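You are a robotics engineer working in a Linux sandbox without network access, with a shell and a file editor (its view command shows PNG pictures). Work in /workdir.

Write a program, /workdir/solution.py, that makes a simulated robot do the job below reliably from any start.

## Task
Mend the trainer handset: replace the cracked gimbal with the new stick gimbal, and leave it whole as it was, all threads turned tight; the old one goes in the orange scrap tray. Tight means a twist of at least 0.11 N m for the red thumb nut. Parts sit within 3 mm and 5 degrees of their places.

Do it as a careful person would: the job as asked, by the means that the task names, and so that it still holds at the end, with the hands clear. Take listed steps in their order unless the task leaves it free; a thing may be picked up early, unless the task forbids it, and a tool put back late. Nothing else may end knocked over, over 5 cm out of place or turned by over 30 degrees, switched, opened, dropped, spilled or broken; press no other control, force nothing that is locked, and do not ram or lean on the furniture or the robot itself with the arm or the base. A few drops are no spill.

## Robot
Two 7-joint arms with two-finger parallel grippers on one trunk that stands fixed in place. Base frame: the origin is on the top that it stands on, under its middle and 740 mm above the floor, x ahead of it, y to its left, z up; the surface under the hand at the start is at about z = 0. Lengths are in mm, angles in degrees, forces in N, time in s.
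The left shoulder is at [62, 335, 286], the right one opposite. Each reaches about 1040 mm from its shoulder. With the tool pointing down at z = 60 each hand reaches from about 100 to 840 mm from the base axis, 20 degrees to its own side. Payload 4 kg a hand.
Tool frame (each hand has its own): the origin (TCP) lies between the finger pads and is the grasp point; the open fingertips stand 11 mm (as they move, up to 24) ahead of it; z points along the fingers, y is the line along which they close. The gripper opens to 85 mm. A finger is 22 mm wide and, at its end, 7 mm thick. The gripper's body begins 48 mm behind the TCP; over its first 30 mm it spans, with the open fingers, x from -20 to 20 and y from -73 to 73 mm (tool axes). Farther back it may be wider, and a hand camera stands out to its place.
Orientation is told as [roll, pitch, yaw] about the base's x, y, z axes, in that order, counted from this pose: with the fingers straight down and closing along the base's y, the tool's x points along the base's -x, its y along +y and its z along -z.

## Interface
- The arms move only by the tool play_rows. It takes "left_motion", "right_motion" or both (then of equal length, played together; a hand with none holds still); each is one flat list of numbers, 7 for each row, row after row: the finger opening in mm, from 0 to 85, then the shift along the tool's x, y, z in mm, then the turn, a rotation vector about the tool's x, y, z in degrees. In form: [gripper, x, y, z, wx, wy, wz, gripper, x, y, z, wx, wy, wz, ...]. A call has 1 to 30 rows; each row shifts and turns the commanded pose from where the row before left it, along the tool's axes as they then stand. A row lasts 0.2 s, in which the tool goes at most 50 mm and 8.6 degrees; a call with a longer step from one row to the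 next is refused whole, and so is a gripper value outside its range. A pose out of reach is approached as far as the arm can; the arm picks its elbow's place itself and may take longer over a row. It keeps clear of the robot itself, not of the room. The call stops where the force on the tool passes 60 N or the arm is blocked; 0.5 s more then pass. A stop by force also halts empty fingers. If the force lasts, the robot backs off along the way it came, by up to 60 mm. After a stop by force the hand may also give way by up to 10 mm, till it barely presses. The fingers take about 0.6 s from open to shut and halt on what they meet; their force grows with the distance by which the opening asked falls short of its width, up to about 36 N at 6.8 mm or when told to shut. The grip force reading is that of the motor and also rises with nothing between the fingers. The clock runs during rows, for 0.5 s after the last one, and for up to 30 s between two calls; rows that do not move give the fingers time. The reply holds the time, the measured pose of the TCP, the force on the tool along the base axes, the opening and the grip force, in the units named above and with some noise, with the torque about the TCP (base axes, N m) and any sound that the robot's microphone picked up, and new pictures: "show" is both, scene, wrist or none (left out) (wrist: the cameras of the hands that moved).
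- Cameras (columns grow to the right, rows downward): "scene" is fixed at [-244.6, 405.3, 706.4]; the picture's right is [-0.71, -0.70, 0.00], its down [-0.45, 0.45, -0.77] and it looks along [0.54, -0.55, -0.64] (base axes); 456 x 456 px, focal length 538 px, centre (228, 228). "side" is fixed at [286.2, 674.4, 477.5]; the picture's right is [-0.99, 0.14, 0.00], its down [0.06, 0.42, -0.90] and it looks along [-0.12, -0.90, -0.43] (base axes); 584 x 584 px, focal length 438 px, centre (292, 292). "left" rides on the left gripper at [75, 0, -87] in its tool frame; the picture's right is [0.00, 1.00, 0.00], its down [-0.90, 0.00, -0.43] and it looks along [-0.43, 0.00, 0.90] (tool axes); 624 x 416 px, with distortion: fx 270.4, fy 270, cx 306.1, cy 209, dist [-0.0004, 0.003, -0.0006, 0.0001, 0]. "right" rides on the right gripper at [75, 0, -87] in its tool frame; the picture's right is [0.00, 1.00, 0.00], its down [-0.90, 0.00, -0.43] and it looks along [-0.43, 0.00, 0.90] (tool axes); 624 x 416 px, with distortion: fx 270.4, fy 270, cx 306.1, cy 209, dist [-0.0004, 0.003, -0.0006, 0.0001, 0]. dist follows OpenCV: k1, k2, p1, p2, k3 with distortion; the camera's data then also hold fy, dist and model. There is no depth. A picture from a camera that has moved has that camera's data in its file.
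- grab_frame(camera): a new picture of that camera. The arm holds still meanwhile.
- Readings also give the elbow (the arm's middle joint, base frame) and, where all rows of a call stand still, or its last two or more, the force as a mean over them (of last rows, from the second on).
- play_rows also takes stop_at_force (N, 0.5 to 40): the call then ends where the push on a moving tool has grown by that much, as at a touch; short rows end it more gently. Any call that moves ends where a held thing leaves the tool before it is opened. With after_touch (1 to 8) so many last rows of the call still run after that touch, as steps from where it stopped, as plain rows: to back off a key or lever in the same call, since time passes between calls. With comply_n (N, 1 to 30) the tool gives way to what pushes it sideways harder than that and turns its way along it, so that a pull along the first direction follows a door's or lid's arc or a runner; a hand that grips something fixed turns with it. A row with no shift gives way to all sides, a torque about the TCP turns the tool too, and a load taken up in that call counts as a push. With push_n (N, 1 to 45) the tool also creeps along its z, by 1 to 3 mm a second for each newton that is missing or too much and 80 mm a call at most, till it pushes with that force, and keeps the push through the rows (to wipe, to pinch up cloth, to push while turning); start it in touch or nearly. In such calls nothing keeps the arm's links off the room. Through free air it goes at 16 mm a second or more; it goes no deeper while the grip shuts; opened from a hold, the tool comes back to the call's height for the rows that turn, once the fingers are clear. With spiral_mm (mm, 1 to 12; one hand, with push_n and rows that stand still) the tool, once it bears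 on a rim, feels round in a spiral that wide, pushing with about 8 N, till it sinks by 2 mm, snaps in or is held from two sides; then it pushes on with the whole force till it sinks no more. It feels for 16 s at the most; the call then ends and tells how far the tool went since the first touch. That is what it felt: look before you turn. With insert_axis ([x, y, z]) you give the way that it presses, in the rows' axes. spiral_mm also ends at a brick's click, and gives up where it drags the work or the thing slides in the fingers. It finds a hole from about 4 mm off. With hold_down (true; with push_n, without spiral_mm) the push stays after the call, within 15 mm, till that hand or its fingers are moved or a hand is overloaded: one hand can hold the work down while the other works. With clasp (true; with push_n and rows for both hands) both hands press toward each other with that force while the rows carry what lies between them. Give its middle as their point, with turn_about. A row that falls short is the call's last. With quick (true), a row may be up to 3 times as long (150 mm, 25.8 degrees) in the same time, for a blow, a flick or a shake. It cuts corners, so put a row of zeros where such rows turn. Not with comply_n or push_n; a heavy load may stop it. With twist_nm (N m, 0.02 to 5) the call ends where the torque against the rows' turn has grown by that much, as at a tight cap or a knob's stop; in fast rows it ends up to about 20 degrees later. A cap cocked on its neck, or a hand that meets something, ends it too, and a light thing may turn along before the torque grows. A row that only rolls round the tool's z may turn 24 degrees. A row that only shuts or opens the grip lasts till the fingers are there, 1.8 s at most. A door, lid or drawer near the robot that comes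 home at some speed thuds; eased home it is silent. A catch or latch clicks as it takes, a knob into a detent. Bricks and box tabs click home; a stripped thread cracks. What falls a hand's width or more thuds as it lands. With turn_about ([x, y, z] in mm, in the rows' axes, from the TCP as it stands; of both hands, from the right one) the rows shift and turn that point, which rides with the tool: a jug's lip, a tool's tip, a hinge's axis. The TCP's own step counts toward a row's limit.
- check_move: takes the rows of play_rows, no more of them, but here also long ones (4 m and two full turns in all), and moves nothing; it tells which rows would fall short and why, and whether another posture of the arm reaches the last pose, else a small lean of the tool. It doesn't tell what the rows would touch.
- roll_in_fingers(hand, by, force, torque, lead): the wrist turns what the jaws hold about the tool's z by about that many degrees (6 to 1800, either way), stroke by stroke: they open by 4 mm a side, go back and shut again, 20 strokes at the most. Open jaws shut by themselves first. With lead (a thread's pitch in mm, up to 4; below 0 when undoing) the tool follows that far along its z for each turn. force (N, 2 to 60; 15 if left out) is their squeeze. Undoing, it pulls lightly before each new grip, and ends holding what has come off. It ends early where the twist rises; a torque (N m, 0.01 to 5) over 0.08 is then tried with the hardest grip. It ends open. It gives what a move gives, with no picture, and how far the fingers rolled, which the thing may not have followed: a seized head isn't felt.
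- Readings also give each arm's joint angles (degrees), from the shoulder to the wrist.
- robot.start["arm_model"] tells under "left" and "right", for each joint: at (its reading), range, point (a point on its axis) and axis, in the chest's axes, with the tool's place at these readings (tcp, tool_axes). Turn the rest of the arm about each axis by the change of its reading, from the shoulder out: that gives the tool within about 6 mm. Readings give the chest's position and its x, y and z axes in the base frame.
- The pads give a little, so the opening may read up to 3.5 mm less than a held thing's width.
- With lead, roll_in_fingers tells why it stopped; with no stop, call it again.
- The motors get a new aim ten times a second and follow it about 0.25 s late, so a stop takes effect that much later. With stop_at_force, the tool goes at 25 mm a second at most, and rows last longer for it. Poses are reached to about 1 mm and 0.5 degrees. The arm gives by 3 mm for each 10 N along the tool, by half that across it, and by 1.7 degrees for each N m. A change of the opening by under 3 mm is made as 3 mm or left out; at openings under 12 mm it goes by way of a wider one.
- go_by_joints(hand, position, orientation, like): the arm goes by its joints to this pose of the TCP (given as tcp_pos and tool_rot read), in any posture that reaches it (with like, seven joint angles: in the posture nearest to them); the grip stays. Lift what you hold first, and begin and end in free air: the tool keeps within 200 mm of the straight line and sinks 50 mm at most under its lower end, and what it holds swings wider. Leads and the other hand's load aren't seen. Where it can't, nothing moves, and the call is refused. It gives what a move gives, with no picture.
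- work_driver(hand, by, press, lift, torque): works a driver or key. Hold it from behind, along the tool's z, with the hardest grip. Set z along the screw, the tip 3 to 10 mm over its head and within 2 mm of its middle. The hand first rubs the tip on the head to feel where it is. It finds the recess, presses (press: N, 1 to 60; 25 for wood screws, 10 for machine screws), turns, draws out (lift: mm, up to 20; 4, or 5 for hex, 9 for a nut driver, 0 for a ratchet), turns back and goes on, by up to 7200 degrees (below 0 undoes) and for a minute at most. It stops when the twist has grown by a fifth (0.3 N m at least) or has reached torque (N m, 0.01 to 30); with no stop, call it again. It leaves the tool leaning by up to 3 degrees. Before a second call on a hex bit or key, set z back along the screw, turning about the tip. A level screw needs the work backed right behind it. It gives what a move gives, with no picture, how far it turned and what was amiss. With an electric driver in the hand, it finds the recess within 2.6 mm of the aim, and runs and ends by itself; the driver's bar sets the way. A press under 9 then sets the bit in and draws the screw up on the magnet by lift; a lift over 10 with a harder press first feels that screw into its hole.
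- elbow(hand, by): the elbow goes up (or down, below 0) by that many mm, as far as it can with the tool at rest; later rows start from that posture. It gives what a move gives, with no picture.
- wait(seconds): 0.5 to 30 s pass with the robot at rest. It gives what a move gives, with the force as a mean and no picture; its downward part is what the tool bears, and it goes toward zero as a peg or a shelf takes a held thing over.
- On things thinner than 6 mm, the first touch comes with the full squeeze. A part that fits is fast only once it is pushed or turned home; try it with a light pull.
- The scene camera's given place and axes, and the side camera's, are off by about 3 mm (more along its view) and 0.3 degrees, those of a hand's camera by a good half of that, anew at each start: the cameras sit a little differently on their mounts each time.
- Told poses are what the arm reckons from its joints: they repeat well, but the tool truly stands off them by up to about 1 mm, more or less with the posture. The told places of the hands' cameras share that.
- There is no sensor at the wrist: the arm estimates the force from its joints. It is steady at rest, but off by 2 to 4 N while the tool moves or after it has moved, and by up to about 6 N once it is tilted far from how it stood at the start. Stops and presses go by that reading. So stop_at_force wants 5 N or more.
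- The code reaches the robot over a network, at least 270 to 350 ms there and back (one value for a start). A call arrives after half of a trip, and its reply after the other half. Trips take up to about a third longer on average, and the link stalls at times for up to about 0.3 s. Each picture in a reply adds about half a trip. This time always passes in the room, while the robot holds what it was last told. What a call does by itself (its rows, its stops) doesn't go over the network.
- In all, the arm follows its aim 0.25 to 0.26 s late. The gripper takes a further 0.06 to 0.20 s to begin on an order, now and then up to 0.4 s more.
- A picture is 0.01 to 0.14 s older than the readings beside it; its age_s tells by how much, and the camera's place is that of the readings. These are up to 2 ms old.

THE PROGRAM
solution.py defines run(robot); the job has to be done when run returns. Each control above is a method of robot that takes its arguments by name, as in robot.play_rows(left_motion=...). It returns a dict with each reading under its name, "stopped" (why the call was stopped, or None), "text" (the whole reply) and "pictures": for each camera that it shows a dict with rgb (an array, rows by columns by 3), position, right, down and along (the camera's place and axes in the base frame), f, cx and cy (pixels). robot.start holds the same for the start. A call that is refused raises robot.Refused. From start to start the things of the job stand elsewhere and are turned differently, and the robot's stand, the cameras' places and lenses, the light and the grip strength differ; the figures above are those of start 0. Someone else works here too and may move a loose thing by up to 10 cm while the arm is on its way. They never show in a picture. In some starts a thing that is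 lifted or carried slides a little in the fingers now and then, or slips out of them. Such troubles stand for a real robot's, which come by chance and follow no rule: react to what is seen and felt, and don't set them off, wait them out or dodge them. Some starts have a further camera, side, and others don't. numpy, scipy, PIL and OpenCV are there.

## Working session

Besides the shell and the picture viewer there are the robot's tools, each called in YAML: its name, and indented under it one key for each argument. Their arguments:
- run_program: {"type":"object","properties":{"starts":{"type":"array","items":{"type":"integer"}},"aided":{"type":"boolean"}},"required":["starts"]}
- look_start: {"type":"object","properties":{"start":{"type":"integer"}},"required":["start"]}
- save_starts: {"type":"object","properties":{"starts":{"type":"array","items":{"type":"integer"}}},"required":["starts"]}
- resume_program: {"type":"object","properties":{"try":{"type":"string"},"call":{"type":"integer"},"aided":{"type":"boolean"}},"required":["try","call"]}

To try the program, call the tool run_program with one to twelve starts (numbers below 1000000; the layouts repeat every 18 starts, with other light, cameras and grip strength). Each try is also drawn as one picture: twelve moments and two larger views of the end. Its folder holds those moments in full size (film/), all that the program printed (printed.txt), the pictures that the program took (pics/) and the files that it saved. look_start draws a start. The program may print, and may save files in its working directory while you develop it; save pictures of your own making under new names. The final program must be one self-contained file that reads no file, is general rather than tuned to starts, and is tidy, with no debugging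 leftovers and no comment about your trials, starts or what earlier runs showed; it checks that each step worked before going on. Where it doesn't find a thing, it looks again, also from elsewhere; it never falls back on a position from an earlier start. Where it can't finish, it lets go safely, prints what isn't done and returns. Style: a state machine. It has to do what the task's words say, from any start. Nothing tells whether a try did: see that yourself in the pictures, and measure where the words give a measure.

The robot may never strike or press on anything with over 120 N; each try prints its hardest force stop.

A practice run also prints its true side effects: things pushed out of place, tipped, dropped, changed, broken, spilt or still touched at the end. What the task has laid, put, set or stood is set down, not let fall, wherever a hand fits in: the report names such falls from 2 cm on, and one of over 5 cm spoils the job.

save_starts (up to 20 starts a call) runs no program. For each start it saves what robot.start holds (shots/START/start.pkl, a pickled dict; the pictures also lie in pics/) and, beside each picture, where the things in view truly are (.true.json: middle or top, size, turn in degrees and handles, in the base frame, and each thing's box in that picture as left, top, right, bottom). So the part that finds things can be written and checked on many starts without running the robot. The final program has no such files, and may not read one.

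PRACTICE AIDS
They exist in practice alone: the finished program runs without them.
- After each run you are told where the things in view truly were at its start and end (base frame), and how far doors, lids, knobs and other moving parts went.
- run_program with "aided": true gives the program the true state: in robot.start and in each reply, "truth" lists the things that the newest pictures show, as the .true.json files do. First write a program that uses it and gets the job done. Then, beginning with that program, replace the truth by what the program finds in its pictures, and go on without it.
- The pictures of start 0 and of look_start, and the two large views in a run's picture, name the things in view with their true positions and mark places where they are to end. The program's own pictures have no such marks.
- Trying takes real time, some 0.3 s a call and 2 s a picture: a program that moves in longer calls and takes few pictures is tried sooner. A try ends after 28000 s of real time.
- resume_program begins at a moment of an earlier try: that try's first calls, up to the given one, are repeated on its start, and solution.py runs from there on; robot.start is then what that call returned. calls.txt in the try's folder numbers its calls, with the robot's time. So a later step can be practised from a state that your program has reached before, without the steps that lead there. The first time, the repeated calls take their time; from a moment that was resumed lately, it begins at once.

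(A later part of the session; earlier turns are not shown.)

```bash
cd /workdir; cat src/20_parts*
```

```text
# ---------------------------------------------------------------- the parts
# The handset's frame stands on the table under the faceplate's lug, with x
# toward a gimbal and y toward the aerial. The faceplate shares that frame.
# A gimbal's or a nut's frame is in the middle of its underside.

POCKET_X, POCKET_Z, POCKET_DEPTH = 47.0, 14.0, 8.0
STUD_Y, STUD_TOP = 51.0, 54.0
PLATE_UNDERSIDE, PLATE_TOP = 38.0, 41.0
THREAD_TOP, PITCH = 45.8, 0.8
THREAD = (THREAD_TOP - PLATE_TOP) / PITCH * 360    # degrees from a nut's seat to the end of its thread
TRAY_FLOOR = 4.0
SHELL = [(-87.6, -69.9), (87.6, -69.9), (83.5, 69.9), (-83.5, 69.9)]


def dial_edges(x, z):
    """A gimbal's white disc and the top of its red stick."""
    return [edge(circle(x, 0, 15.65, 24), z + 24, GREY, BRIGHT),
            edge(circle(x, 0, 4.9, 12), z + 51.5, REDNESS, BRIGHT, FAR)]


@functools.lru_cache(None)
def open_body(*filled_sides):
    """The handset without its faceplate, with gimbals on these sides."""
    edges = [SHELL_FOOT, edge(sides(SHELL, 22, 14), PLATE_UNDERSIDE, RED, DARK, FAR),
             edge(box(0, 0, 14.5, 36.3, 3, 8), 14.5, BLUE)]
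    for side in (-1, 1):
        x = side * POCKET_X
        if side in filled_sides:
            edges += dial_edges(x, POCKET_Z)
        else:
            edges += [edge(box(x, 0, 27.3, 27.3, 4, 6), 21.6, BLUE, DARK, FAR),
                      edge(box(x, 0, 24.5, 24.5, 4, 6), 21.6, BLUE, BRIGHT, NEAR),
                      edge(box(x, 0, 24.5, 24.5, 4, 6), POCKET_Z, BLUE, BRIGHT, FAR)]
    return Shape(180, *edges)


SHELL_FOOT = edge(sides(SHELL, 22, 12), 0, RED, DARK, NEAR)
PLATE_EDGES = (
    edge(circle(-POCKET_X, 0, 23.3, 32), PLATE_TOP, GREY), edge(circle(POCKET_X, 0, 23.3, 32), PLATE_TOP, GREY),
    edge(box(-48, -52, 21.9, 5.9, 2, 6), PLATE_TOP, RED), edge(box(48, 50, 15, 7.9, 2, 4), PLATE_TOP, GREY),
    edge(box(0, 0, 5.4, 13.3, 3, 4), 58, GREY, DARK, FAR), edge(box(0, 0, 5.2, 13.5, 3, 4), PLATE_TOP, GREY, DARK, NEAR))
PLATE = Shape(360, *PLATE_EDGES, guises=tilted([0], (0, 180)))
CLOSED_BODY = Shape(360, *PLATE_EDGES, SHELL_FOOT, edge(sides(SHELL, 22, 12), PLATE_UNDERSIDE, RED, BRIGHT, NEAR),
                    guises=tilted([0], (0, 180)))
TRAY = Shape(180, edge(box(0, 0, 60.1, 55, 12, 20), 28.6, REDNESS, BRIGHT, FAR),
             edge(box(0, 0, 58.8, 52.6, 12, 20), 0, REDNESS, BRIGHT, NEAR), guises=tilted([0], (0, 90)))

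DIAL_EDGES = (*dial_edges(0, 0), edge(circle(0, 0, 5.6, 12), 24, GREY, DARK, NEAR))
CASE = box(0, 0, 23.55, 23.55, 4, 8)
DIAL = Shape(0, *DIAL_EDGES)
GIMBAL = Shape(90, *DIAL_EDGES, edge(CASE, 23.2, GREY, DARK, FAR), edge(CASE, 0, GREY, DARK, NEAR))
TUMBLED_GIMBAL = Shape(
    90, *dial_edges(0, 0), edge(CASE, 23.2, TINTED, EITHER, FAR), edge(CASE, 0, TINTED, EITHER, NEAR),
    flanks(33.2, 4, (4, 9, 14, 19), TINTED, EITHER), flanks(4.9, 12, (40, 43, 46, 49), REDNESS, BRIGHT),
    solids=[block(0, 0, 23.55, 23.55, 0, 23.2)], guises=tilted(range(0, 181, 30), (0, 45), 40),
    fills=[(is_dull, block(0, 0, 18, 18, 5, 18)), (is_red, np.outer([41, 44, 47], UP))])

NUT = Shape(0, edge(circle(0, 0, 10.75, 36), 14, REDNESS, BRIGHT, FAR), edge(circle(0, 0, 2.3, 8), 14, RED),
            edge(circle(0, 0, 10.4, 20), 4, REDNESS, BRIGHT, NEAR))
TUMBLED_NUT = Shape(
    0, edge(circle(0, 0, 10.8, 36), 14, NOT_RED, DARK, FAR), edge(circle(0, 0, 10.8, 36), 4, NOT_RED, DARK, NEAR),
    edge(circle(0, 0, 5.5, 24), 0, NOT_RED, DARK, NEAR), flanks(11, 12, (6.5, 9, 11.5), NOT_RED), flanks(5.5, 12, (1, 2.5), NOT_RED),
    edge(circle(0, 0, 2.3, 16), 14, RED), edge(circle(0, 0, 2.3, 16), 0, RED, kind=UNDERMARK),
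    solids=[drum(0, 0, 10.6, 4, 14), drum(0, 0, 5.5, 0, 8)], guises=tilted(range(0, 181, 30), step=40),
    fills=[(is_red, at_level(circle(0, 0, 7, 6)[0], 9))])

# Where the fingertips go on a part, the ways the hand may face, the part's width there and the jaws' opening;
# the axis about which the hand leans, and how far the fingertips pass the part's middle when it leans far round.
Grasp = collections.namedtuple("Grasp", "z yaws width opening axis depth", defaults=((0, 1, 0), 2.5))
BY_LUG = Grasp(44.0, (90, 270), 12.0, 32.0)
BY_SIDES = Grasp(12.0, (0, 90, 180, 270), 48.0, 62.0)
BY_STICK = Grasp(38.0, range(0, 360, 30), 10.0, 32.0)
BY_CASE_ENDS = Grasp(12.0, range(0, 360, 15), 24.0, 38.0, (1, 0, 0), -9.0)
BY_KNURL = Grasp(2.8, range(0, 360, 30), 22.0, 32.0)
BY_NUT_ENDS = Grasp(7.0, range(0, 360, 15), 14.0, 30.0, (1, 0, 0))
MAX_LEAN = 40.0    # of a hand near the table


class Part:
    """A thing on the table, and where it was last seen."""

    shape = grasp = solids = None
    windows = ()      # outlines through which the camera sees
    traps = ()        # discs (x, y, radius) in which a small thing would lie out of reach
    rests = (0,)      # tilts at which it can lie on the bare table

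    def __init__(self, name):
        self.name = name
        self.hull, self.middle = np.vstack(self.solids), self.solids[0].mean(axis=0)
        self.underside, self.top = self.hull[:, 2].min(), self.hull[:, 2].max()
        self.radius = np.hypot(self.hull[:, 0], self.hull[:, 1]).max()
        self.tumbles = len(self.rests) > 1
        self.seat = None        # the part that it is fitted to or lies in
        self.place = None       # its pose on that part, else on the table
        self.missing = False    # it is not where it was last seen
        self.fallen = False     # it may lie any way, on or against another part
        self.strayed = HERE     # how it has been moved by others

    @property
    def pose(self):
        return self.seat.pose @ self.place if self.seat else self.place

    def put(self, place, seat=None):
        self.seat, self.place = seat, place

    def extent(self, pose=None):
        """How far it reaches toward each point of the compass."""
        return np.max((pose or self.pose).at(self.hull)[:, :2] @ COMPASS.T, axis=0)

    def gap(self, other, pose=None):
        """Its distance from another part, seen from above."""
        return np.max(-self.extent(pose) - np.roll(other.extent(), len(COMPASS) // 2))

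    def clearance(self, points):
        """How far each of these points stays from it."""
        return np.min([distance_to(solid, self.pose.inverse().at(points)) for solid in self.solids], axis=0)

    def standing_over(self, z):
        """The portions of its solids that are higher than z."""
        solids = [self.pose.at(solid) for solid in self.solids]
        return [np.maximum(solid, [-np.inf, -np.inf, z]) for solid in solids if solid[:, 2].max() > z + 3]

    def hold(self, yaw, lean=0.0, aside=0.0):
        """The hand's pose, in the part's frame, for its grasp."""
        grasp = self.grasp
        if abs(lean) <= MAX_LEAN:
            tips, depth = (grasp.z + 11 * math.sin(math.radians(abs(lean)))) * UP, 0.0
        else:
            tips, depth = self.middle, grasp.depth
        return Pose(tips, about_z(yaw) @ rotation(np.multiply(lean, grasp.axis))).nudged(
            [aside, 0, fingertip(grasp.width) - depth, 0, 0, 0])

    def holds(self, leans=(0,), asides=(0,)):
        return [self.hold(*values) for values in itertools.product(self.grasp.yaws, leans, asides)]

    def usable(self, holds):
        """These holds, or the only ones that there is room for where it is now."""
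        return holds

    def on_table(self, x, y, yaw):
        return Pose.level(x, y, -self.underside, yaw)

    def height(self, pose=None):
        """How high its lowest point is."""
        return (pose or self.pose).at(self.hull)[:, 2].min()

    def resting_at(self, pose, height):
        return pose.shifted((height - self.height(pose)) * UP)

    def stands_on_table(self):
        return abs(self.pose.p[2] + self.underside) < 3 and self.pose.tilt < 15

    def lying(self, turns, highest):
        return [self.resting_at(Pose(HERE.p, turn), height) for turn in turns for height in range(0, highest + 1, 5)]

    def ways_to_lie(self):
        """Shapes by which to know it after a fall, each with the heights and turns at which it may rest."""
        leans = [rotation([*lean, 0]) for tilt in (0, 12, 24, 36) for lean in circle(0, 0, tilt, tilt // 2 or 1)[0]]
        turns = [lean @ about_z(yaw) for lean in leans for yaw in self.shape.yaws(self.pose.yaw, 32)]
        return [(self.shape, self.lying(turns, 65))]

    def ways_to_take(self):
        """Grasps and leans by which to take it after a fall, the best first."""
        return [(BY_LUG, lean) for lean in range(0, 41, 10)]


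class Plate(Part):
    shape, grasp = PLATE, BY_LUG
    solids = [prism(SHELL, PLATE_UNDERSIDE, PLATE_TOP), block(0, 0, 6, 14, PLATE_TOP, 58)]
    windows = [at_level(circle(side * POCKET_X, 0, 22, 16)[0], PLATE_TOP) for side in (-1, 1)]


class Tray(Part):
    shape = TRAY
    solids = [block(0, 0, 60, 55, 0, TRAY_FLOOR),
              *(block(side * 57, 0, 3, 55, 0, 30) for side in (-1, 1)),
              *(block(0, side * 52, 60, 3, 0, 30) for side in (-1, 1))]


class Nut(Part):
    shape, grasp, rests = NUT, BY_KNURL, (0, 46, 90, 180)
    solids = [drum(0, 0, 11.3, 4, 14), drum(0, 0, 5.5, 0, 4)]

    def ways_to_lie(self):
        return [(TUMBLED_NUT, self.lying(tilted((0, 22, 45, 68, 90), step=22), 50))]

    def ways_to_take(self):
        return [*((BY_KNURL, lean) for lean in range(0, 171, 10)), (BY_NUT_ENDS, 90)]


class Gimbal(Part):
    """Fallen among dark things, its case may be neither seen nor reached; then the dial and the stick serve."""

    shape, grasp, rests = GIMBAL, BY_SIDES, (0, 90, 124)
    solids = [block(0, 0, 24, 24, 0, 24), drum(0, 0, 5, 24, 52)]

    def usable(self, holds):
        return [self.hold(0), self.hold(180)] if self.seat else holds

    def ways_to_lie(self):
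        return [(DIAL, self.lying(tilted((0, 13, 26, 39)), 55)),
                (TUMBLED_GIMBAL, self.lying(tilted(self.rests, step=6), 5)),
                (TUMBLED_GIMBAL, self.lying(tilted((30, 60, 90, 127), (0, 30, 60)), 35))]

    def ways_to_take(self):
        if self.pose.tilt < MAX_LEAN:
            return [(BY_STICK, lean) for lean in range(0, 41, 10)]
        return [*((BY_SIDES, lean) for lean in range(0, 171, 10)), (BY_CASE_ENDS, 90)]


class Handset(Part):
    """Its looks change with what is fitted to it."""

    grasp = BY_LUG
    solids = [prism(SHELL, 0, POCKET_Z + POCKET_DEPTH), block(0, 93, 37, 4, 20, 32), block(0, 80, 4, 10, 20, 32),
              *(block(side * 82, 0, 4, 66, 0, PLATE_UNDERSIDE) for side in (-1, 1)),
              *(block(0, side * 66, 82, 4, 0, PLATE_UNDERSIDE) for side in (-1, 1)),
              *(drum(0, side * STUD_Y, 4, 0, STUD_TOP) for side in (-1, 1))]
    traps = [(side * 20, 88, 26) for side in (-1, 1)]

    def __init__(self, name, plate, gimbals):
        super().__init__(name)
        self.plate, self.gimbals = plate, gimbals

    @property
    def shape(self):
        if self.plate.seat:
            return CLOSED_BODY
        return open_body(*(np.sign(gimbal.place.p[0]) for gimbal in self.gimbals if gimbal.seat is self))


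def pocket(side, yaw=0.0):
    return Pose.level(side * POCKET_X, 0, POCKET_Z, yaw)


def stud(side):
    return Pose.level(0, side * STUD_Y, PLATE_TOP, 0)


def damage(view, gimbal):
    """How much of a gimbal's white disc is marked by cracks or the red cross."""
    rings = [at_level(circle(0, 0, radius, 72)[0], 24) for radius in range(8, 14)]
    points = gimbal.at(rings)
    colours, seen = view.sample(view.project(points))
    stick = view.project(gimbal.at([[0, 0, z] for z in range(26, 54, 2)]))
    stick_radius = 7.5 * view.focal[0] / np.linalg.norm(view.camera.p - gimbal.at([0, 0, 52]))
    seen &= np.linalg.norm(view.project(points)[:, :, None] - stick, axis=3).min(axis=2) > stick_radius
    green = colours[..., GREEN]
    beside = np.minimum(np.roll(green, 4, axis=1), np.roll(green, -4, axis=1))
    marked = (green < 0.85 * beside) | (colours[..., REDNESS] > np.median(colours[..., REDNESS]) + 25)
    return np.sum(marked & seen) / max(np.sum(seen), 100)
```

```bash
cd /workdir; cat src/30_arm* src/40_plan*
```

```text
# ---------------------------------------------------------------- arms
# A hand's pose has its z axis up when the fingers point down. The camera
# rides on its -x side, and the fingers close along y.

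HOVER = 150.0        # TCP height for moves among the parts
HIGH = 370.0         # TCP height for moves over everything on the table
MAX_TWIST = 160.0    # of the last joint, either way
MIN_REACH = 247.0    # from shoulder to wrist, with the elbow nearly folded
ROLL_STEP = 12.0     # degrees a row at which the last joint keeps up
STOWED = (-3.0, 50.0, 100.0)   # shoulder, elbow and wrist angle of an idle arm

# Balls (x, y, z, radius) that fill the hand, its half-open fingertips, and the mast as capsules.
HAND_BALLS = np.array([
    (0, 30, 0, 18), (0, -30, 0, 18), (0, 45, 55, 28), (0, -45, 55, 28), (0, 0, 105, 42), (42, 0, 105, 26),
    (-80, 0, 98, 22), (-58, 28, 152, 22), (-58, -28, 152, 22), (0, 0, 170, 48), (0, 0, 240, 48), (0, 0, 310, 52)], float)
MAST = [((0, 0, 0), (0, 0, 40), 52), ((-90, 0, 95), (60, 0, 95), 30), ((0, 0, 100), (-170, 0, 800), 25),
        ((-150, 0, 800), (-150, 0, 900), 70)]


def fingertip(opening):
    """How far the fingertips stand ahead of the TCP."""
    return float(np.interp(opening, [0, 12, 22, 35, 48, 60, 85], [24.4, 24.7, 24.5, 23.3, 21.6, 19.2, 11.3]))


def hand_outline(opening):
    """Balls on the fingers' faces and in the rest of the hand."""
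    sections = (0, 11, 7), (12, 11, 8), (24, 11, 10), (37, 12, 14), (50, 14, 28), (65, 20, 40)
    fingers = [(x, side * (opening / 2 + share * thickness), back - fingertip(opening), 0)
               for back, half_width, thickness in sections for x in np.linspace(-half_width, half_width, 5)
               for side in (-1, 1) for share in (0, 0.5, 1)]
    return np.vstack([fingers, HAND_BALLS[4:]])


def gap_to(balls, capsules):
    gap = np.inf
    for a, b, radius in capsules:
        a, span = np.asarray(a, float), np.subtract(b, a)
        share = np.clip((balls[:, :3] - a) @ span / (span @ span), 0, 1)
        distance = np.linalg.norm(balls[:, :3] - a - share[:, None] * span, axis=1)
        gap = min(gap, np.min(distance - balls[:, 3]) - radius)
    return gap


class Arm:
    """One arm: its geometry, its latest readings and its moves."""

    def __init__(self, robot, hand, readings):
        self.robot, self.hand, self.readings = robot, hand, readings
        self.side = 1 if hand == "left" else -1
        model = robot.start["arm_model"][hand]
        chest = Pose(robot.start["chest position"], np.transpose(robot.start["chest axes"]))
        self.zero, self.pivots = np.array(model["at"]), chest.at(model["point"])
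        self.axes = np.array(model["axis"]) @ chest.R.T
        self.axes /= np.linalg.norm(self.axes, axis=1, keepdims=True)
        self.at_zero = chest @ Pose(model["tcp"], np.transpose(model["tool_axes"]) @ TOOL_DOWN)
        self.shoulder = np.array([*self.pivots[0, :2], self.pivots[1, 2]])
        chain = [self.pivots[1], self.pivots[3], self.pivots[5], self.at_zero.p]
        self.upper, self.fore, self.wrist_back = np.linalg.norm(np.diff(chain, axis=0), axis=1)
        self.home = self.pose
        self.aim = self.pose    # the commanded pose, from which rows count
        self.stow_joints = np.array([-self.side * self.azimuth(self.home), STOWED[0], 0, STOWED[1], 0, STOWED[2], 0])
        self.stowed = False
        self.grip = float(np.clip(self.opening, 0, 85))
        self.mount = None

    # readings

    @property
    def pose(self):
        turn = Rotation.from_euler("xyz", self.readings[self.hand + "_tool_rot"], degrees=True)
        return Pose(self.readings[self.hand + "_tcp_pos"], turn.as_matrix())

    @property
    def opening(self):
        return self.readings[self.hand + "_grip_width"]

    @property
    def joints(self):
        return np.array(self.readings[self.hand + "_joint angles"])

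    def order(self, control, **arguments):
        """Use one of the robot's controls, and keep its readings."""
        try:
            reply = control(**arguments)
        except self.robot.Refused as refusal:
            self.aim = self.pose
            raise NoWay(f"the {self.hand} arm can't do that: {refusal}") from refusal
        self.readings.update(reply)
        return reply

    def look(self):
        reply = self.order(self.robot.grab_frame, camera=self.hand)
        return View(reply["pictures"][self.hand], self.opening, self.mount)

    # geometry

    def forward(self, joints):
        """The hand's pose, and where the shoulder, elbow and wrist are."""
        frame, pivots = Pose(np.zeros(3), np.eye(3)), []
        for pivot, turn in zip(self.pivots, rotation(self.axes * (joints - self.zero)[:, None])):
            pivots.append(frame.at(pivot))
            frame = frame @ Pose(pivot - turn @ pivot, turn)
        return frame @ self.at_zero, pivots[1::2]

    def wrist(self, pose):
        return pose.p + self.wrist_back * pose.R[:, 2]

    def azimuth(self, pose):
        return heading(self.wrist(pose) - self.shoulder)

    def twist(self, pose):
        """The hand's yaw against the arm; zero with the camera on the far side."""
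        return wrap(pose.yaw - self.azimuth(pose) - 180)

    def facing(self, point, twist=0.0):
        """The hand straight down at a point, with this twist."""
        return Pose.level(*point, heading(np.subtract(point, self.shoulder)) + 180 + twist)

    def perch(self, azimuth, radius=330.0, twist=0.0):
        """The hand straight down, high over everything on the table."""
        return self.facing(Pose.level(*self.shoulder[:2], HIGH, azimuth).at([radius, 0, 0]), twist)

    def elbow(self, pose, swivel=0.0):
        """The elbow for this pose, swung that far from its highest; None out of reach."""
        line = self.wrist(pose) - self.shoulder
        length = np.linalg.norm(line)
        if not MIN_REACH < length < self.upper + self.fore - 12 or flat(line) < 120:
            return None
        line /= length
        along = (self.upper ** 2 - self.fore ** 2 + length ** 2) / (2 * length)
        lift = rotation(swivel * line) @ (UP - line * line[2])
        return self.shoulder + along * line + math.sqrt(self.upper ** 2 - along ** 2) * lift / np.linalg.norm(lift)

    def posture(self, pose):
        """Joint angles for a pose, with the elbow at its highest."""
        def errors(joints):
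            reached = self.forward(joints)[0]
            return np.r_[reached.p - pose.p, 4 * turn_of(reached.R @ pose.R.T), joints[2]]
        guess = [-self.side * self.azimuth(pose), 35, 0, 100, 0, 45, -self.side * self.twist(pose)]
        return least_squares(errors, guess).x

    def stowed_capsules(self):
        hand, (shoulder, elbow, wrist) = self.forward(self.stow_joints)
        return [(self.shoulder * [1, 1, 0], shoulder, 62), (shoulder, elbow, 62), (elbow, wrist, 58),
                (wrist, hand.p, 75)]

    # moves

    def play(self, poses, **options):
        """Move through these poses, one a row; tells why it stopped, if it did."""
        for first in range(0, len(poses), 30):
            motion = []
            for pose in poses[first:first + 30]:
                step = self.aim.inverse() @ pose
                shift, turn = np.round([step.p, turn_of(step.R)], 1)    # rows are read to a tenth
                self.aim = self.aim @ Pose(shift, rotation(turn))
                motion += [self.grip, *(TOOL_DOWN @ shift).tolist(), *(TOOL_DOWN @ turn).tolist()]
            stopped = self.order(self.robot.play_rows, **{self.hand + "_motion": motion}, **options)["stopped"]
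            error = self.aim.inverse() @ self.pose
            if stopped or "push_n" in options or np.linalg.norm(error.p) > 3 or np.linalg.norm(turn_of(error.R)) > 2:
                self.aim = self.pose
            if stopped:
                return stopped
        return None

    def line_to(self, goal, step, start=None, bend=0.0):
        """Poses along a line, turning the way that keeps the last joint in range.

        With bend 1 the line becomes an arc round the arm's base.
        """
        start = start or self.aim
        turn = self.twist(goal) - self.twist(start) + wrap(self.azimuth(goal) - self.azimuth(start))
        turn = wrap(turn) if abs(wrap(turn)) < 30 else turn
        lean = turn_of(start.turned(turn).R.T @ goal.R)
        first, last = (complex(*(pose.p - self.shoulder)[:2]) for pose in (start, goal))
        rows = math.ceil(max(np.linalg.norm(goal.p - start.p) / step, math.hypot(turn, *lean) / 7, 1))
        poses = []
        for share in np.arange(1, rows + 1) / rows:
            bulge = bend * (first * (last / first) ** share - first - share * (last - first))
            poses.append(Pose(start.p + share * (goal.p - start.p) + [bulge.real, bulge.imag, 0],
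                              start.turned(share * turn).R @ rotation(share * lean)))
        return poses

    def glide(self, *way, step=30.0, within=6.0, **options):
        """Move by straight lines through these poses; where something is in the way, go back as it came."""
        poses = [self.aim] + [pose for ends in zip((self.aim, *way), way) for pose in self.line_to(ends[1], step, ends[0])]
        stopped = self.play(poses[1:], **options)
        if stopped and "left the tool" in stopped:
            raise Setback(f"something has slipped out of the {self.hand} hand")
        if stopped or np.linalg.norm(self.pose.p - way[-1].p) > within:
            passed = poses[:max(1, np.argmin([np.linalg.norm(pose.p - self.pose.p) for pose in poses]))]
            self.play(self.line_to(passed[-1], step) + passed[-2::-1])
            raise Setback(f"the {self.hand} hand did not get through: {stopped or 'it fell short'}")

    def creep(self, goal):
        """Glide slowly, ready to stop at a touch."""
        self.glide(goal, step=5.0, stop_at_force=12)

    def feel(self, goal, step, force):
        """Go toward the goal until the hand meets something; tells whether it did."""
        return bool(self.play(self.line_to(goal, step), stop_at_force=force))

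    def roll(self, angle, climb=0.0, step=ROLL_STEP, **options):
        """Turn about the vertical; tells how far it got, and why it stopped."""
        start, rows = self.aim, math.ceil(abs(angle) / step)
        stopped = self.play([start.turned(share * angle).shifted(share * climb * UP)
                             for share in np.arange(1, rows + 1) / rows], **options)
        return self.twist(self.pose) - self.twist(start), stopped

        self.grip = float(opening)
        self.order(self.robot.play_rows, **{self.hand + "_motion": [self.grip] + [0.0] * 6})

    def rise(self, height):
        if self.aim.p[2] < height - 5:
            self.glide(self.aim.at_height(height), within=35.0)

    def swing(self, joints):
        """Go to a posture by the joints."""
        goal = self.forward(joints)[0]
        position = np.round(goal.p, 1)
        angles = np.round(Rotation.from_matrix(goal.R).as_euler("xyz", degrees=True), 1)
        for _ in range(3):
            with contextlib.suppress(NoWay):
                reply = self.order(self.robot.go_by_joints, hand=self.hand, position=position.tolist(),
                                   orientation=angles.tolist(), like=joints.tolist())
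                break
        else:
            raise NoWay(f"the {self.hand} arm finds no way to {position}")
        self.aim, self.stowed = Pose(position, Rotation.from_euler("xyz", angles, degrees=True).as_matrix()), False
        if reply["stopped"]:
            self.aim = self.pose
            raise Setback(f"the {self.hand} arm was stopped: {reply['stopped']}")


# ---------------------------------------------------------------- planning

class Table:
    """A map of where the table is known to have nothing tall on it."""

    CELL = 5.0
    XS, YS = np.arange(-500, 1000, CELL), np.arange(-1100, 1100, CELL)
    TALLEST = 280.0

    def __init__(self, views, discs, hands):
        """Grow the smooth surface outward from discs (x, y, radius) that stand on it."""
        low = np.zeros((len(self.XS), len(self.YS)), np.uint8)
        for x, y, radius in discs:
            cv2.circle(low, self.cell([x, y])[::-1], int(radius / self.CELL), 1, -1)
        seeds = cv2.dilate(low, np.ones((7, 7))) > low
        for view in views:
            low |= self.bare_cells(view, seeds)
        low = cv2.morphologyEx(low, cv2.MORPH_CLOSE, cv2.getStructuringElement(cv2.MORPH_ELLIPSE, (7, 7)))
        _, labels = cv2.connectedComponents(1 - low, connectivity=4)
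        low |= np.bincount(labels.ravel())[labels] < 300
        self.room = self.signed_distance(low)
        corners = np.vstack([cv2.findNonZero(low)[:, 0], [self.cell(hand)[::-1] for hand in hands]])
        indoors = cv2.fillConvexPoly(np.zeros_like(low), cv2.convexHull(corners.astype(np.int32)), 1)
        self.indoors = self.signed_distance(indoors)

    def bare_cells(self, view, seeds):
        logs = np.log(cv2.GaussianBlur(view.image, (0, 0), 0.8) + 12)
        slope = np.hypot(cv2.Sobel(logs, -1, 1, 0), cv2.Sobel(logs, -1, 0, 1)).max(axis=2) / 8
        smooth = cv2.erode((slope < 0.02).astype(np.uint8), np.ones((2, 2))) & view.clear
        x, y = np.meshgrid(self.XS, self.YS, indexing="ij")
        pixels = view.project(np.stack([x, y, 0 * x], axis=-1)).astype(np.float32)
        cells = cv2.remap(smooth, pixels, None, cv2.INTER_NEAREST)
        cells &= np.hypot(x - view.camera.p[0], y - view.camera.p[1]) < 1.5 * view.camera.p[2]
        cells = cv2.morphologyEx(cells, cv2.MORPH_OPEN, cv2.getStructuringElement(cv2.MORPH_ELLIPSE, (9, 9)))
        _, labels = cv2.connectedComponents(cells, connectivity=4)
        touching = np.bincount(labels[seeds], minlength=labels.max() + 1)
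        large = np.bincount(labels.ravel()) > 1200
        brightness = np.bincount(labels.ravel(), view.sample(pixels)[0][..., GREY].ravel()) / np.bincount(labels.ravel())
        kept = np.flatnonzero((touching > 20) & large)
        kept = kept[kept > 0]
        kept = kept[brightness[kept] > 0.7 * brightness[kept].max(initial=0)]
        return np.isin(labels, kept).astype(np.uint8)

    def signed_distance(self, region):
        inside, outside = (cv2.distanceTransform(mask, cv2.DIST_L2, 5) for mask in (region, 1 - region))
        return (inside - outside) * self.CELL

    def cell(self, point):
        return int(round((point[0] - self.XS[0]) / self.CELL)), int(round((point[1] - self.YS[0]) / self.CELL))

    def read(self, layer, points):
        points = np.asarray(points, float)
        i = np.clip(np.round((points[..., 0] - self.XS[0]) / self.CELL).astype(int), 0, len(self.XS) - 1)
        j = np.clip(np.round((points[..., 1] - self.YS[0]) / self.CELL).astype(int), 0, len(self.YS) - 1)
        return layer[i, j]

    def clearance(self, balls):
        """How far balls stay from unknown ground, which is taken to rise steeply."""
        beside = self.read(self.room, balls) + balls[:, 2] / 3
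        return np.min(np.maximum(beside, balls[:, 2] - self.TALLEST) - balls[:, 3])


ELBOW_SHARE = 0.3    # of a roll of the hand, which the arm makes by swinging its elbow
LEANS = (0, 10, -10, 20, -20, 30, -30, 36, -36)
HEADROOM = 14.0      # under a part that is being carried
STANDOFF = 22.0      # of the hand from a grasp, for the last look
Plan = collections.namedtuple("Plan", "cost arm hold goal")
Stroke = collections.namedtuple("Stroke", "middle half")


def hand_balls(pose, balls=HAND_BALLS):
    return np.column_stack([pose.at(balls[:, :3]), balls[:, 3]])


def standoff(pose):
    return pose.nudged([0, 0, STANDOFF, 0, 0, 0])


def link_balls(shoulder, elbow, wrist):
    return np.array([[*(elbow + share * (end - elbow)), 48] for end in (wrist, shoulder) for share in (0, 0.33, 0.66)])


class Planner:
    """Chooses arms, grasps, ways and resting places."""

    def __init__(self, arms, parts):
        self.arms, self.parts = arms, parts
        self.obstacles = {arm: MAST + other.stowed_capsules() for arm, other in zip(arms, arms[::-1])}
        self.columns = {arm: [(arm.shoulder * [1, 1, 0], arm.shoulder, 50)] for arm in arms}
        self.feet = [(0, 0, 90)] + [(*arm.shoulder[:2], 65) for arm in arms]
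        self.table = None
        self.shunned = []    # points where setting something down did not come off
        self.booked = {}     # for a part, the point that is kept free for it

    def map_table(self, views):
        discs = self.feet + [(*part.pose.p[:2], part.radius + 10) for part in self.loose()]
        self.table = Table(views, discs, [arm.home.p for arm in self.arms])

    def loose(self, but=None):
        """The parts that stand on the table itself."""
        return [part for part in self.parts if part.place and not part.seat and part is not but]

    def others(self, part):
        """The parts that have been found, but for this one and what sits on it."""
        return [other for other in self.parts if other.place and part not in (other, other.seat)]

    # poses

    def gaps(self, arm, pose, swivel=0.0, load=None):
        """Clearances from the robot and the parts, from the room, and of the elbow from the walls.

        A load is a part and the hold on it. What lies right by a fallen one is left to leeway().
        """
        elbows = [arm.elbow(pose, angle) for angle in {swivel, -swivel}]
        wrist, hand = arm.wrist(pose), hand_balls(pose)
        if elbows[0] is None or abs(arm.twist(pose)) > MAX_TWIST or (wrist - elbows[0]) @ pose.R[:, 2] > 0.38 * arm.fore:
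            return -np.inf, 0, 0
        gaps = []
        held, held_at = (load[0], pose @ load[1].inverse()) if load else (None, None)
        for part in self.loose(held):
            extent = part.extent()
            if np.max(COMPASS @ pose.p[:2] - extent) > 0 and not (held and held.fallen and held.gap(part, held_at) < 30):
                beside = np.max(hand[:, :2] @ COMPASS.T - extent, axis=1)
                gaps.append(np.min(np.maximum(beside, hand[:, 2] - part.pose.p[2] - part.top - 12) - hand[:, 3]) + 10)
        if held:
            hand = np.vstack([hand, at_level(held_at.at(held.hull), 2.0)])
        links = [link_balls(arm.shoulder, elbow, wrist) for elbow in elbows]
        gaps += [gap_to(np.vstack([hand, *links]), self.obstacles[arm]), gap_to(hand, self.columns[arm])]
        room = min(self.table.clearance(hand), np.min(self.table.read(self.table.indoors, hand) - hand[:, 3]) + 10)
        return min(gaps), room, self.table.read(self.table.indoors, elbows).min() - 50

    def strain(self, arm, pose, swivel=0.0, load=None):
        """How awkward a hand's pose is; infinite where it can't be taken."""
        near, room, walls = self.gaps(arm, pose, swivel, load)
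        if near < 4:
            return np.inf
        reach = np.linalg.norm(arm.wrist(pose) - arm.shoulder)
        return (max(0, 30 - near) + max(0, 15 - room, 15 - 4 * room) + max(0, 10 - walls) + 0.05 * abs(arm.twist(pose))
                + 0.3 * max(0, 285 - reach, reach - 690) + pose.tilt)

    def visit(self, arm, pose, swivel=0.0, load=None):
        """The strain of coming down to a pose from above."""
        strain = self.strain(arm, pose, swivel, load)
        return strain if strain == np.inf else max(strain, self.strain(arm, pose.at_height(HOVER), swivel))

    def stroke(self, arm, point):
        """The twists between which the hand can roll the farthest at a point."""
        twists = np.arange(-150, 151, 10)
        gaps = [self.gaps(arm, arm.facing(point, twist)) for twist in twists]
        free = np.array([near > 8 and room > 0 for near, room, _ in gaps])
        for half in range(140, 30, -10):
            middles = [t for t in sorted(twists, key=abs) if abs(t) + half <= 150 and free[abs(twists - t) <= half].all()]
            if middles:
                near, _, walls = self.gaps(arm, arm.facing(point, middles[0]), ELBOW_SHARE * half)
                if near > 8 and walls > 0:
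                    return Stroke(float(middles[0]), float(half))
        return None

    def viewpoints(self, arm, point, height):
        """Poses from which a hand sees a point from several sides."""
        middle, half = self.stroke(arm, [*point[:2], height - 25]) or Stroke(0, 40)
        poses = [arm.facing([*point[:2], height + rise], middle + share * half)
                 for share, rise in ((-1, 25), (-0.35, -25), (0.35, 25), (1, -25))]
        return [pose for pose in poses if np.all(np.greater(self.gaps(arm, pose), (4, -10, -30)))]

    def leeway(self, part, hold):
        """How far the open hand stays from everything as it comes to a fallen part and lifts it."""
        hand, outline = part.pose @ hold, hand_outline(part.grasp.opening)
        poses = hand, hand.shifted(15 * UP), standoff(hand), standoff(hand).shifted(25 * UP)
        balls = np.vstack([hand_balls(pose, outline) for pose in poses])
        gaps = [other.clearance(balls[:, :3]) for other in self.parts if other.place]
        return np.min(np.min([balls[:, 2] + 1.5, *gaps], axis=0) - balls[:, 3])

    # ways

    def way_clear(self, arm, first, last):
        """Whether an arm stays clear of things as it goes straight between two sets of joint angles."""
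        gaps = []
        for share in np.linspace(0, 1, 14):
            pose, pivots = arm.forward(first + share * (last - first))
            hand = hand_balls(pose)
            gaps.append([self.table.clearance(hand), pose.p[2] - HOVER + 45,
                         self.table.read(self.table.indoors, pose.p) - 70,
                         gap_to(np.vstack([hand, link_balls(*pivots)]), self.obstacles[arm])])
        return np.all(np.min(gaps, axis=0) >= np.minimum(15, np.minimum(gaps[0], gaps[-1]) - 5))

    def way(self, arm, joints):
        """The postures through which an empty hand gets to these joint angles."""
        ends = [arm.forward(angles)[0] for angles in (arm.joints, joints)]
        up, over = (arm.posture(arm.perch(arm.azimuth(end), twist=arm.twist(ends[1]))) for end in ends)
        ways = [joints], [up, joints], [over, joints], [up, over, joints]
        return next((way for way in ways if all(self.way_clear(arm, *leg) for leg in zip([arm.joints] + way, way))),
                    ways[-1])

    def trapped(self, part, points):
        """Over which of these points a part that slipped would come to lie out of reach."""
        trapped = np.zeros(points.shape[:-1], bool)
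        for other in self.loose(part):
            for x, y, radius in other.traps:
                distance = np.linalg.norm(points[..., :2] - other.pose.at([x, y, 0])[:2], axis=-1)
                trapped |= (distance < radius) & (part.radius < radius)
        return trapped

    def route(self, arm, part, hold, source, goal):
        """The cost and the hand's poses of the best way to carry a part, low over what lies between."""
        others, options = self.others(part), []
        for bend in (0, 0.5, 1, -0.5, -1, -2):
            track = [source] + [pose @ hold.inverse() for pose in arm.line_to(goal @ hold, 20, source @ hold, bend)]
            floors = [max([0.0] + [other.pose.p[2] + other.top for other in others if part.gap(other, pose) < 15])
                      for pose in track]
            way = [part.resting_at(pose, floor + HEADROOM) @ hold
                   for pose, floor in zip(track, maximum_filter1d(floors, 3))]
            strain = max(self.strain(arm, pose, load=(part, hold)) for pose in way[::2])
            trapped = self.trapped(part, np.array([pose.p for pose in track]))
            options.append((strain + 4 * abs(bend) + 0.03 * sum(floors) + 12 * trapped.sum(), bend, way))
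        cost, _, way = min(options)
        return cost, way

    def plan(self, part, source, holds, goals, arms):
        """The easiest way to take a part from its source, by one of the holds, to one of goals(arm, hold)."""
        picks = [(self.visit(arm, source @ hold, load=(part, hold)), arm, hold) for arm in arms for hold in holds]
        plans = []
        for arm in arms:
            for strain, _, hold in sorted((pick for pick in picks if pick[1] is arm), key=lambda pick: pick[0])[:6]:
                for extra, goal in goals(arm, hold) if strain < np.inf else ():
                    change = abs(arm.twist(goal @ hold) - arm.twist(source @ hold))
                    cost = self.visit(arm, goal @ hold, ELBOW_SHARE * change, (part, hold))
                    plans.append(Plan(strain + extra + cost + 0.15 * change + 25 * arm.stowed, arm, hold, goal))
        plans = sorted((plan for plan in plans if plan.cost < np.inf), key=lambda plan: plan.cost)
        routed = [plan._replace(cost=plan.cost + self.route(plan.arm, part, plan.hold, source, plan.goal)[0])
                  for plan in plans[:8]]
        return min((plan for plan in routed if plan.cost < np.inf), key=lambda plan: plan.cost, default=None)

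    def rescue(self, part):
        """Choose a fallen part's grasp, and a plan that brings it into the open, as near to upright as it can."""
        goals = {arm: self.resting(part, part.pose, self.free_spots(part, part.pose.p, arm, 100.0)
                                   or self.free_spots(part, part.pose.p, arm)) for arm in self.arms}
        for (leeway, limit), (part.grasp, lean), aside in itertools.product(
                ((2.5, 230), (0.5, np.inf)), part.ways_to_take(), (0, 4, 8)):
            holds = [hold for hold in part.holds({lean, -lean}, {aside, -aside})
                     if (part.pose @ hold).tilt < MAX_LEAN + 5 and self.leeway(part, hold) > leeway]
            plan = self.plan(part, part.pose, holds, lambda arm, hold: goals[arm](arm, hold), self.arms)
            if plan and plan.cost < limit:
                return plan
        return None

    # places

    def free_spots(self, part, near, arm, berth=0.0, count=20):
        """Places (with a cost) within an arm's reach to bring a part to from near: spread out, best first.

        The berth is the further distance that they keep from the robot's feet.
        """
        spots = np.stack(np.meshgrid(self.table.XS[::3], self.table.YS[::3], indexing="ij"), axis=-1).reshape(-1, 2)
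        reach = np.hypot(*(spots - arm.shoulder[:2]).T)
        spots, reach = (values[(262 < reach) & (reach < 690)] for values in (spots, reach))
        distance = np.hypot(*(spots - near[:2]).T)
        tracks = np.linspace(near[:2], spots, 24)
        room, over_things = self.table.read(self.table.room, spots), 8 * distance * self.trapped(part, tracks).mean(axis=0)
        booked = [(*point[:2], other.radius) for other, point in self.booked.items() if other is not part]
        for x, y, radius in [*((x, y, radius + berth) for x, y, radius in self.feet), *booked]:
            room = np.minimum(room, np.hypot(*(spots - [x, y]).T) - radius)
        for other in self.loose(part):
            beside = np.max(tracks @ COMPASS.T - other.extent(), axis=2)
            room = np.minimum(room, beside[-1] - 15)
            over_things += distance * np.mean(beside < 0.8 * part.radius, axis=0)
        wanted = max(part.radius + 25, 75)
        cost = (0.1 * distance + 0.12 * over_things + np.maximum(0, wanted - room)
                + 0.5 * np.maximum(0, np.maximum(300 - reach, reach - 620))
                + sum(60 * (np.hypot(*(spots - point[:2]).T) < 100) for point in self.shunned))
        cost[room < wanted - 27] = np.inf
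        found = []
        while len(found) < count and cost.min() < np.inf:
            found.append((cost.min(), spots[cost.argmin()]))
            cost[np.hypot(*(spots - found[-1][1]).T) < 45] = np.inf
        return found

    def resting(self, part, source, spots):
        """Goals that stand the part on these spots, as upright as the hold allows, with little twist on the way."""
        def goals(arm, hold):
            lean = heading([hold.R[2, 2], -hold.R[2, 0]])
            askew = Pose(HERE.p, rotation((np.clip(lean, -MAX_LEAN, MAX_LEAN) - lean) * hold.R[:, 1]))
            if abs(hold.R[2, 1]) > 0.5:    # held by its ends, it stays on its side
                askew = Pose(HERE.p, hold.R.T)
            twists = (0, -45, 45) if abs(lean) < MAX_LEAN else range(-135, 181, 45)
            for (cost, spot), twist in itertools.product(spots, twists):
                sweep = heading(spot - arm.shoulder[:2]) - heading(source.p - arm.shoulder)
                yaw = (source @ hold).yaw - (askew @ hold).yaw + sweep + twist
                yield cost, part.resting_at(Pose.level(*spot, 0, yaw) @ askew, 0)
        return goals

    def fits_in(self, part, pose):
        """Whether a part would stand free at this pose."""
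        feet = min(np.max(COMPASS @ [x, y] - part.extent(pose)) - radius for x, y, radius in self.feet)
        gaps = [part.gap(other, pose) for other in self.loose(part)]
        return min(feet + 15, *gaps, *self.table.read(self.table.room, pose.at(part.hull))) > 15

    def lookouts(self, near):
        """Poses high over the table to look from, the nearest to a point first."""
        options = [(arm, arm.perch(azimuth, radius)) for arm in self.arms
                   for azimuth in range(-120, 121, 30) for radius in (290, 440)]
        options = [(arm, pose) for arm, pose in options
                   if self.table.read(self.table.indoors, pose.p) > 130 and self.strain(arm, pose) < 30]
        chosen = []
        for arm, pose in sorted(options, key=lambda option: flat(option[1].at([60, 0, 0]) - near)):
            if all(flat(pose.p - other.p) > 170 for _, other in chosen):
                chosen.append((arm, pose))
        return chosen
```

```bash
cd /workdir; cat src/50_worker*
```

```text
# ---------------------------------------------------------------- handling

SURE = 0.7           # share of a part's edges in view that must be found
LIKELY = 0.5         # the same, where the part is expected and is seen nowhere else
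NUDGES = [(0, 0)] + [tuple(step) for radius, count in ((1.0, 6), (2.0, 10)) for step in circle(0, 0, radius, count)[0]]

# What is in the fingers, and how it looked in the hand's frame when it was gripped.
Load = collections.namedtuple("Load", "part arm hold looks")


def moved(before, after):
    return flat(after.p - before.p) > 15 or abs(wrap(after.yaw - before.yaw)) > 12


class Worker:
    """Finds, grips, carries and sets down parts."""

    def __init__(self, robot, parts):
        readings = dict(robot.start)
        self.arms = [Arm(robot, hand, readings) for hand in ("left", "right")]
        self.planner = Planner(self.arms, parts)
        self.overviews = []
        self.load = None

    # empty hands

    def swing(self, arm, joints):
        arm.rise(HOVER)
        for posture in self.planner.way(arm, joints):
            arm.swing(posture)

    def stow(self, arm):
        if not arm.stowed:
            self.swing(arm, arm.stow_joints)
            arm.stowed = True

    def travel(self, arm, pose):
        """Bring an empty hand to a pose above the parts, with the other arm out of the way."""
        for other in self.arms:
            if other is not arm:
                self.stow(other)
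        self.swing(arm, arm.posture(pose))

    # looking

    def look_round(self):
        """Look over the table with each hand, from near where it is and from high up."""
        middle = np.mean([point for arm in self.arms for point in (arm.shoulder, arm.home.p)], axis=0)
        for arm in self.arms:
            arm.rise(HIGH - 50)
        for arm in self.arms:
            inward = middle - arm.home.p
            point = arm.home.p + inward * min(1.0, 90 / flat(inward))
            for joints in (arm.posture(arm.facing([*point[:2], HIGH])), arm.stow_joints):
                arm.swing(joints)
                self.overviews.append(arm.look())
            arm.stowed = True
        self.planner.map_table(self.overviews)

    def more_overviews(self, near):
        """Go from one lookout to the next, and give the view from each."""
        for arm, pose in self.planner.lookouts(near):
            with contextlib.suppress(NoWay):
                self.travel(arm, pose)
                self.overviews.append(arm.look())
                self.planner.map_table(self.overviews)
                yield self.overviews[-1]

    def look_about(self, arm, point, height):
        """Go round a point, and give the view of it from each side."""
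        for pose in self.planner.viewpoints(arm, point, height):
            with contextlib.suppress(NoWay):
                self.travel(arm, pose)
                if arm.grip < 60:
                    arm.set_grip(85)
                yield arm.look()

    def look_closely(self, point, height):
        """The same with either arm, rather the one that is at work."""
        arm = min(self.arms, key=lambda arm: (len(self.planner.viewpoints(arm, point, height)) < 2, arm.stowed))
        return self.look_about(arm, point, height)

    def spot(self, part, views, near=None, within=600.0):
        """Search these views for a part that stands on the table; tells whether it is there."""
        attitudes = [part.on_table(0, 0, yaw) for yaw in part.shape.yaws(part.pose.yaw if part.place else 0.0)]
        finds = [found for view in views
                 for found in search([view], part.shape, view.camera.p if near is None else near, within, attitudes)]
        known = part.place is not None and part.shape.period == 360
        for found in sorted(finds, key=lambda f: 0.05 * (known and abs(wrap(f.pose.yaw - part.pose.yaw)) > 90) - f.score):
            free = all(part.gap(other, found.pose) > -10 for other in self.planner.loose(part))
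            on_table = self.planner.table.read(self.planner.table.room, found.pose.p) > -part.radius - 40
            if found.score > SURE and free and on_table:
                part.put(found.pose)
                return True
        return False

    def seek(self, part):
        near = part.pose.p if part.place else np.array([300.0, 0, 0])
        if not any(self.spot(part, [view]) for view in self.more_overviews(near)):
            raise Setback(f"the {part.name} is nowhere to be seen")

    def confirm(self, part, view):
        """Measure where a part is, or the part that it sits on; it has to be about where it was."""
        part = part.seat or part
        expected = part.pose
        found = fit([view], part.shape, expected)
        if found.score > SURE or not self.spot(part, [view], expected.p, 140.0):
            if found.score < LIKELY:
                part.missing = True
                raise Setback(f"the {part.name} is not where it was")
            part.put(found.pose)
        if moved(expected, part.pose):
            part.strayed = part.pose @ expected.inverse() @ part.strayed
            raise Setback(f"the {part.name} has moved")

    def look_past_load(self):
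        """A view of what lies beyond the load, once it is seen that the load has not slid."""
        part, arm, hold, looks = self.load
        view = arm.look()
        found = fit([view], part.shape, arm.pose @ looks, IN_HAND)
        points = part.shape.points
        slide = np.linalg.norm(view.project(found.pose.at(points)) - view.project((arm.pose @ looks).at(points)), axis=1)
        if found.score < 0.4 or np.mean(slide) > 4:
            raise Setback(f"the {part.name} has slid in the fingers")
        pose = arm.pose @ hold.inverse()
        view.hide(pose.at(part.hull), *map(pose.at, part.windows))
        return view

    # gripping and carrying

    def approach(self, arm, part, hold):
        """Bring the open fingers down round a part, with two looks on the way unless it lies askew."""
        self.travel(arm, standoff(part.pose @ hold).at_height(HOVER))
        arm.set_grip(part.grasp.opening)
        for _ in range(2):
            if not part.fallen:
                self.confirm(part, arm.look())
            arm.creep(standoff(part.pose @ hold))
        arm.creep(part.pose @ hold)

    def grip(self, arm, part):
        arm.set_grip(0)
        if not self.feels(arm, part):
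            raise Setback(f"the fingers missed the {part.name}")

    def feels(self, arm, part):
        return -5 < arm.opening - part.grasp.width < 3

    def take(self, arm, part, hold):
        """Note that a gripped part is now the load, and how it looks in the fingers."""
        looks = fit([arm.look()], part.shape, arm.pose @ hold.inverse(), IN_HAND).pose
        self.load = Load(part, arm, hold, arm.pose.inverse() @ looks)
        part.put(part.pose)

    def pick_up(self, part, plan):
        self.approach(plan.arm, part, plan.hold)
        self.grip(plan.arm, part)
        self.take(plan.arm, part, plan.hold)

    def load_pose(self):
        return self.load.arm.pose @ self.load.hold.inverse()

    def carry(self, goal):
        """Lift the load clear and bring it over a goal."""
        part, arm, hold, _ = self.load
        way = self.planner.route(arm, part, hold, arm.aim @ hold.inverse(), goal)[1]
        arm.glide(way[0], step=6.0)
        arm.glide(*way[1:], step=25.0)
        if not self.feels(arm, part):
            raise Setback(f"the {part.name} is no longer in the fingers")

    def lower(self, goal):
        """Let the load down until it stands; tells how far above the goal that is."""
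        _, arm, hold, _ = self.load
        height = np.inf
        for _ in range(4):
            arm.feel((goal @ hold).shifted(-5 * UP), 1.5, 6)
            height, before = self.load_pose().p[2] - goal.p[2], height
            if not self.feels(arm, self.load.part):
                raise Setback(f"the {self.load.part.name} is no longer in the fingers")
            if height < 1.2 or height > before - 0.8:
                break
        return height

    def release(self, place, seat=None):
        part, arm, _, _ = self.load
        arm.set_grip(part.grasp.opening)
        self.load = None
        part.put(place, seat)
        arm.glide(arm.aim.shifted(STANDOFF * UP), step=6.0)
        arm.rise(HOVER)

    def set_down(self, goal):
        """Stand the load on the table, and see where it is."""
        part, arm, _, _ = self.load
        self.planner.shunned.append(goal.p)
        self.carry(goal)
        if self.lower(goal) > 10:
            raise Setback(f"something is in the way of the {part.name}")
        self.planner.shunned.pop()
        self.release(goal)
        if not part.fallen:
            self.confirm(part, arm.look())

    def park(self, near):
        """Stand the load on a free spot."""
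        part, arm, hold, _ = self.load
        source = self.load_pose()
        spots = self.planner.free_spots(part, near, arm)
        plan = self.planner.plan(part, source, [hold], self.planner.resting(part, source, spots), [arm])
        if not plan:
            raise Setback(f"there is no room for the {part.name}")
        self.set_down(plan.goal)

    def bring_over(self, seat, place, height):
        """Bring the load to a height above its place on another part, with two looks on the way."""
        _, arm, hold, _ = self.load
        self.carry(seat.pose @ place)
        for _ in range(2):
            self.confirm(seat, self.look_past_load())
            arm.creep((seat.pose @ place @ hold).shifted(height * UP))

    def insert(self, seat, place, depth):
        """Lower the load into a close fit of this depth, feeling round where it bears on the rim."""
        part, arm, hold, _ = self.load
        self.bring_over(seat, place, depth + 4)
        for x, y in NUDGES:
            goal = (seat.pose @ place).shifted([x, y, 0])
            if x or y:
                arm.creep((goal @ hold).shifted((depth + 4) * UP))
            if self.lower(goal) < 3.5:
                return
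            arm.glide(arm.aim.at_height((goal @ hold).p[2] + depth + 4), step=4.0)
        raise Setback(f"the {part.name} does not go in")

    def fetch(self, part, holds, goals, arms, stager):
        """Take a part up, ready for one of its goals; where no grasp suits both ends, it is first put elsewhere."""
        planner = self.planner
        plan = planner.plan(part, part.pose, part.usable(holds), goals, arms)
        if not plan or plan.cost > 135:
            spots = []
            for cost, spot in planner.free_spots(part, part.pose.p, stager):
                onward = planner.plan(part, part.on_table(*spot, 0), holds, goals, arms)
                spots += [(cost + onward.cost, spot)] if onward else []
            leg = planner.plan(part, part.pose, part.usable(part.holds(LEANS)),
                               planner.resting(part, part.pose, spots), self.arms)
            if leg and (not plan or leg.cost < plan.cost):
                self.pick_up(part, leg)
                self.set_down(leg.goal)
                plan = planner.plan(part, part.pose, holds, goals, arms)
        if not plan:
            raise Setback(f"no arm can move the {part.name}")
        self.pick_up(part, plan)
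        return plan

    # after a setback

    def free_hands(self):
        """Set down what is held, and draw the hands back."""
        if self.load:
            part, arm, _, _ = self.load
            arm.set_grip(0)
            if self.feels(arm, part):
                self.park(arm.pose.p)
            else:
                part.put(part.on_table(*self.load_pose().p[:2], self.load_pose().yaw))
                self.load, part.fallen = None, True
        for arm in self.arms:
            if arm.pose.p[2] < HOVER - 5:
                arm.set_grip(max(arm.grip, min(85.0, arm.opening + 12)))
                arm.rise(HOVER)

    def whereabouts(self, part):
        """Points near which a fallen part may lie, the likeliest first."""
        last_seen = part.pose
        yield from last_seen.p + np.vstack([HERE.p, at_level(circle(0, 0, 170, 6)[0], 0)])
        for view in self.more_overviews(last_seen.p):
            if self.spot(part, [view]):
                yield part.pose.p
        part.put(last_seen)

    def sightings(self, part, views, near, within):
        """Places near a point where a fallen part seems to lie, each with its best fit, the likeliest first."""
        others = [other for other in self.planner.others(part) if not other.fallen]

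        def free(points):
            margins = {Handset: -5, type(part): 8}    # a nut may be back on its stud; twins are not to be confused
            gaps = [other.clearance(points) - margins.get(type(other), 2) for other in others]
            return np.min([points[:, 2], *gaps], axis=0) > 0

        def likelihood(found):
            propped = any(other.clearance(found.pose.at(part.middle)[None]) < part.radius + 6 for other in others)
            at_rest = abs(part.height(found.pose)) < 3 and min(abs(found.pose.tilt - tilt) for tilt in part.rests) < 10
            return found.score - 0.15 * (not propped and not at_rest)

        finds = [found for shape, ways in (part.ways_to_lie() if views else ())
                 for found in search(views, shape, near, within, ways, IN_SPACE, free, 4 if within > 50 else 2)]
        places = []
        for found in sorted(finds, key=likelihood, reverse=True):
            middle = found.pose.at(part.middle)
            if part.height(found.pose) > -5 - views[0].doubt and all(flat(middle - other) > 25 for other, _ in places):
                places.append((middle, found))
        return places

    def find_fallen(self, part):
        """Find a part that may lie any way: roughly at first, then from close by; gives the close views."""
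        for near in self.whereabouts(part):
            wide = list(self.look_closely(near, HOVER + 50))
            if not part.tumbles and self.spot(part, wide, near, 110.0) and self.may_stay(part):
                return wide
            for middle, hint in self.sightings(part, wide, near, 110.0)[:2]:
                if hint.score < 0.4:
                    break
                close = list(self.look_closely(middle, HOVER))
                views = close if len(close) > 2 else close + wide
                for view, other in itertools.product(views, self.planner.others(part)):
                    for solid in () if other.fallen else other.standing_over(middle[2]):
                        view.hide(solid)
                for _, found in self.sightings(part, views, middle, 25.0)[:1]:
                    if found.score > 0.6:
                        part.put(part.resting_at(found.pose, 0) if part.height(found.pose) < 3 else found.pose)
                        return views
        raise Setback(f"the {part.name} is nowhere to be seen")

    def may_stay(self, part):
        """Whether a fallen part can be left where it lies."""
        return part.stands_on_table() and all(part.gap(other) > 20 for other in self.planner.loose(part))

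    def retrieve(self, part):
        """Find a part that has fallen, and have it stand upright and free on the table."""
        part.fallen = True
        for _ in range(5):
            views = self.find_fallen(part)
            plan = None if self.may_stay(part) else self.planner.rescue(part)
            if not plan:
                break
            self.pick_up(part, plan)
            self.set_down(plan.goal)
        if not (part.seat or part.stands_on_table() and self.spot(part, views, part.pose.p, 40.0)):
            raise Setback(f"the {part.name} can't be stood up")
        part.fallen, part.grasp = False, type(part).grasp

    def recover(self):
        self.free_hands()
        for part in self.planner.parts:
            if part.fallen or part.missing and part.tumbles:
                self.retrieve(part)
            elif part.missing:
                self.seek(part)
            part.missing = False

    def let_go(self):
        """Put down what is held where it is, and leave it."""
        if self.load:
            part = self.load.part
            self.lower(part.on_table(*self.load_pose().p[:2], self.load_pose().yaw))
            self.release(self.load_pose())
        self.free_hands()
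```

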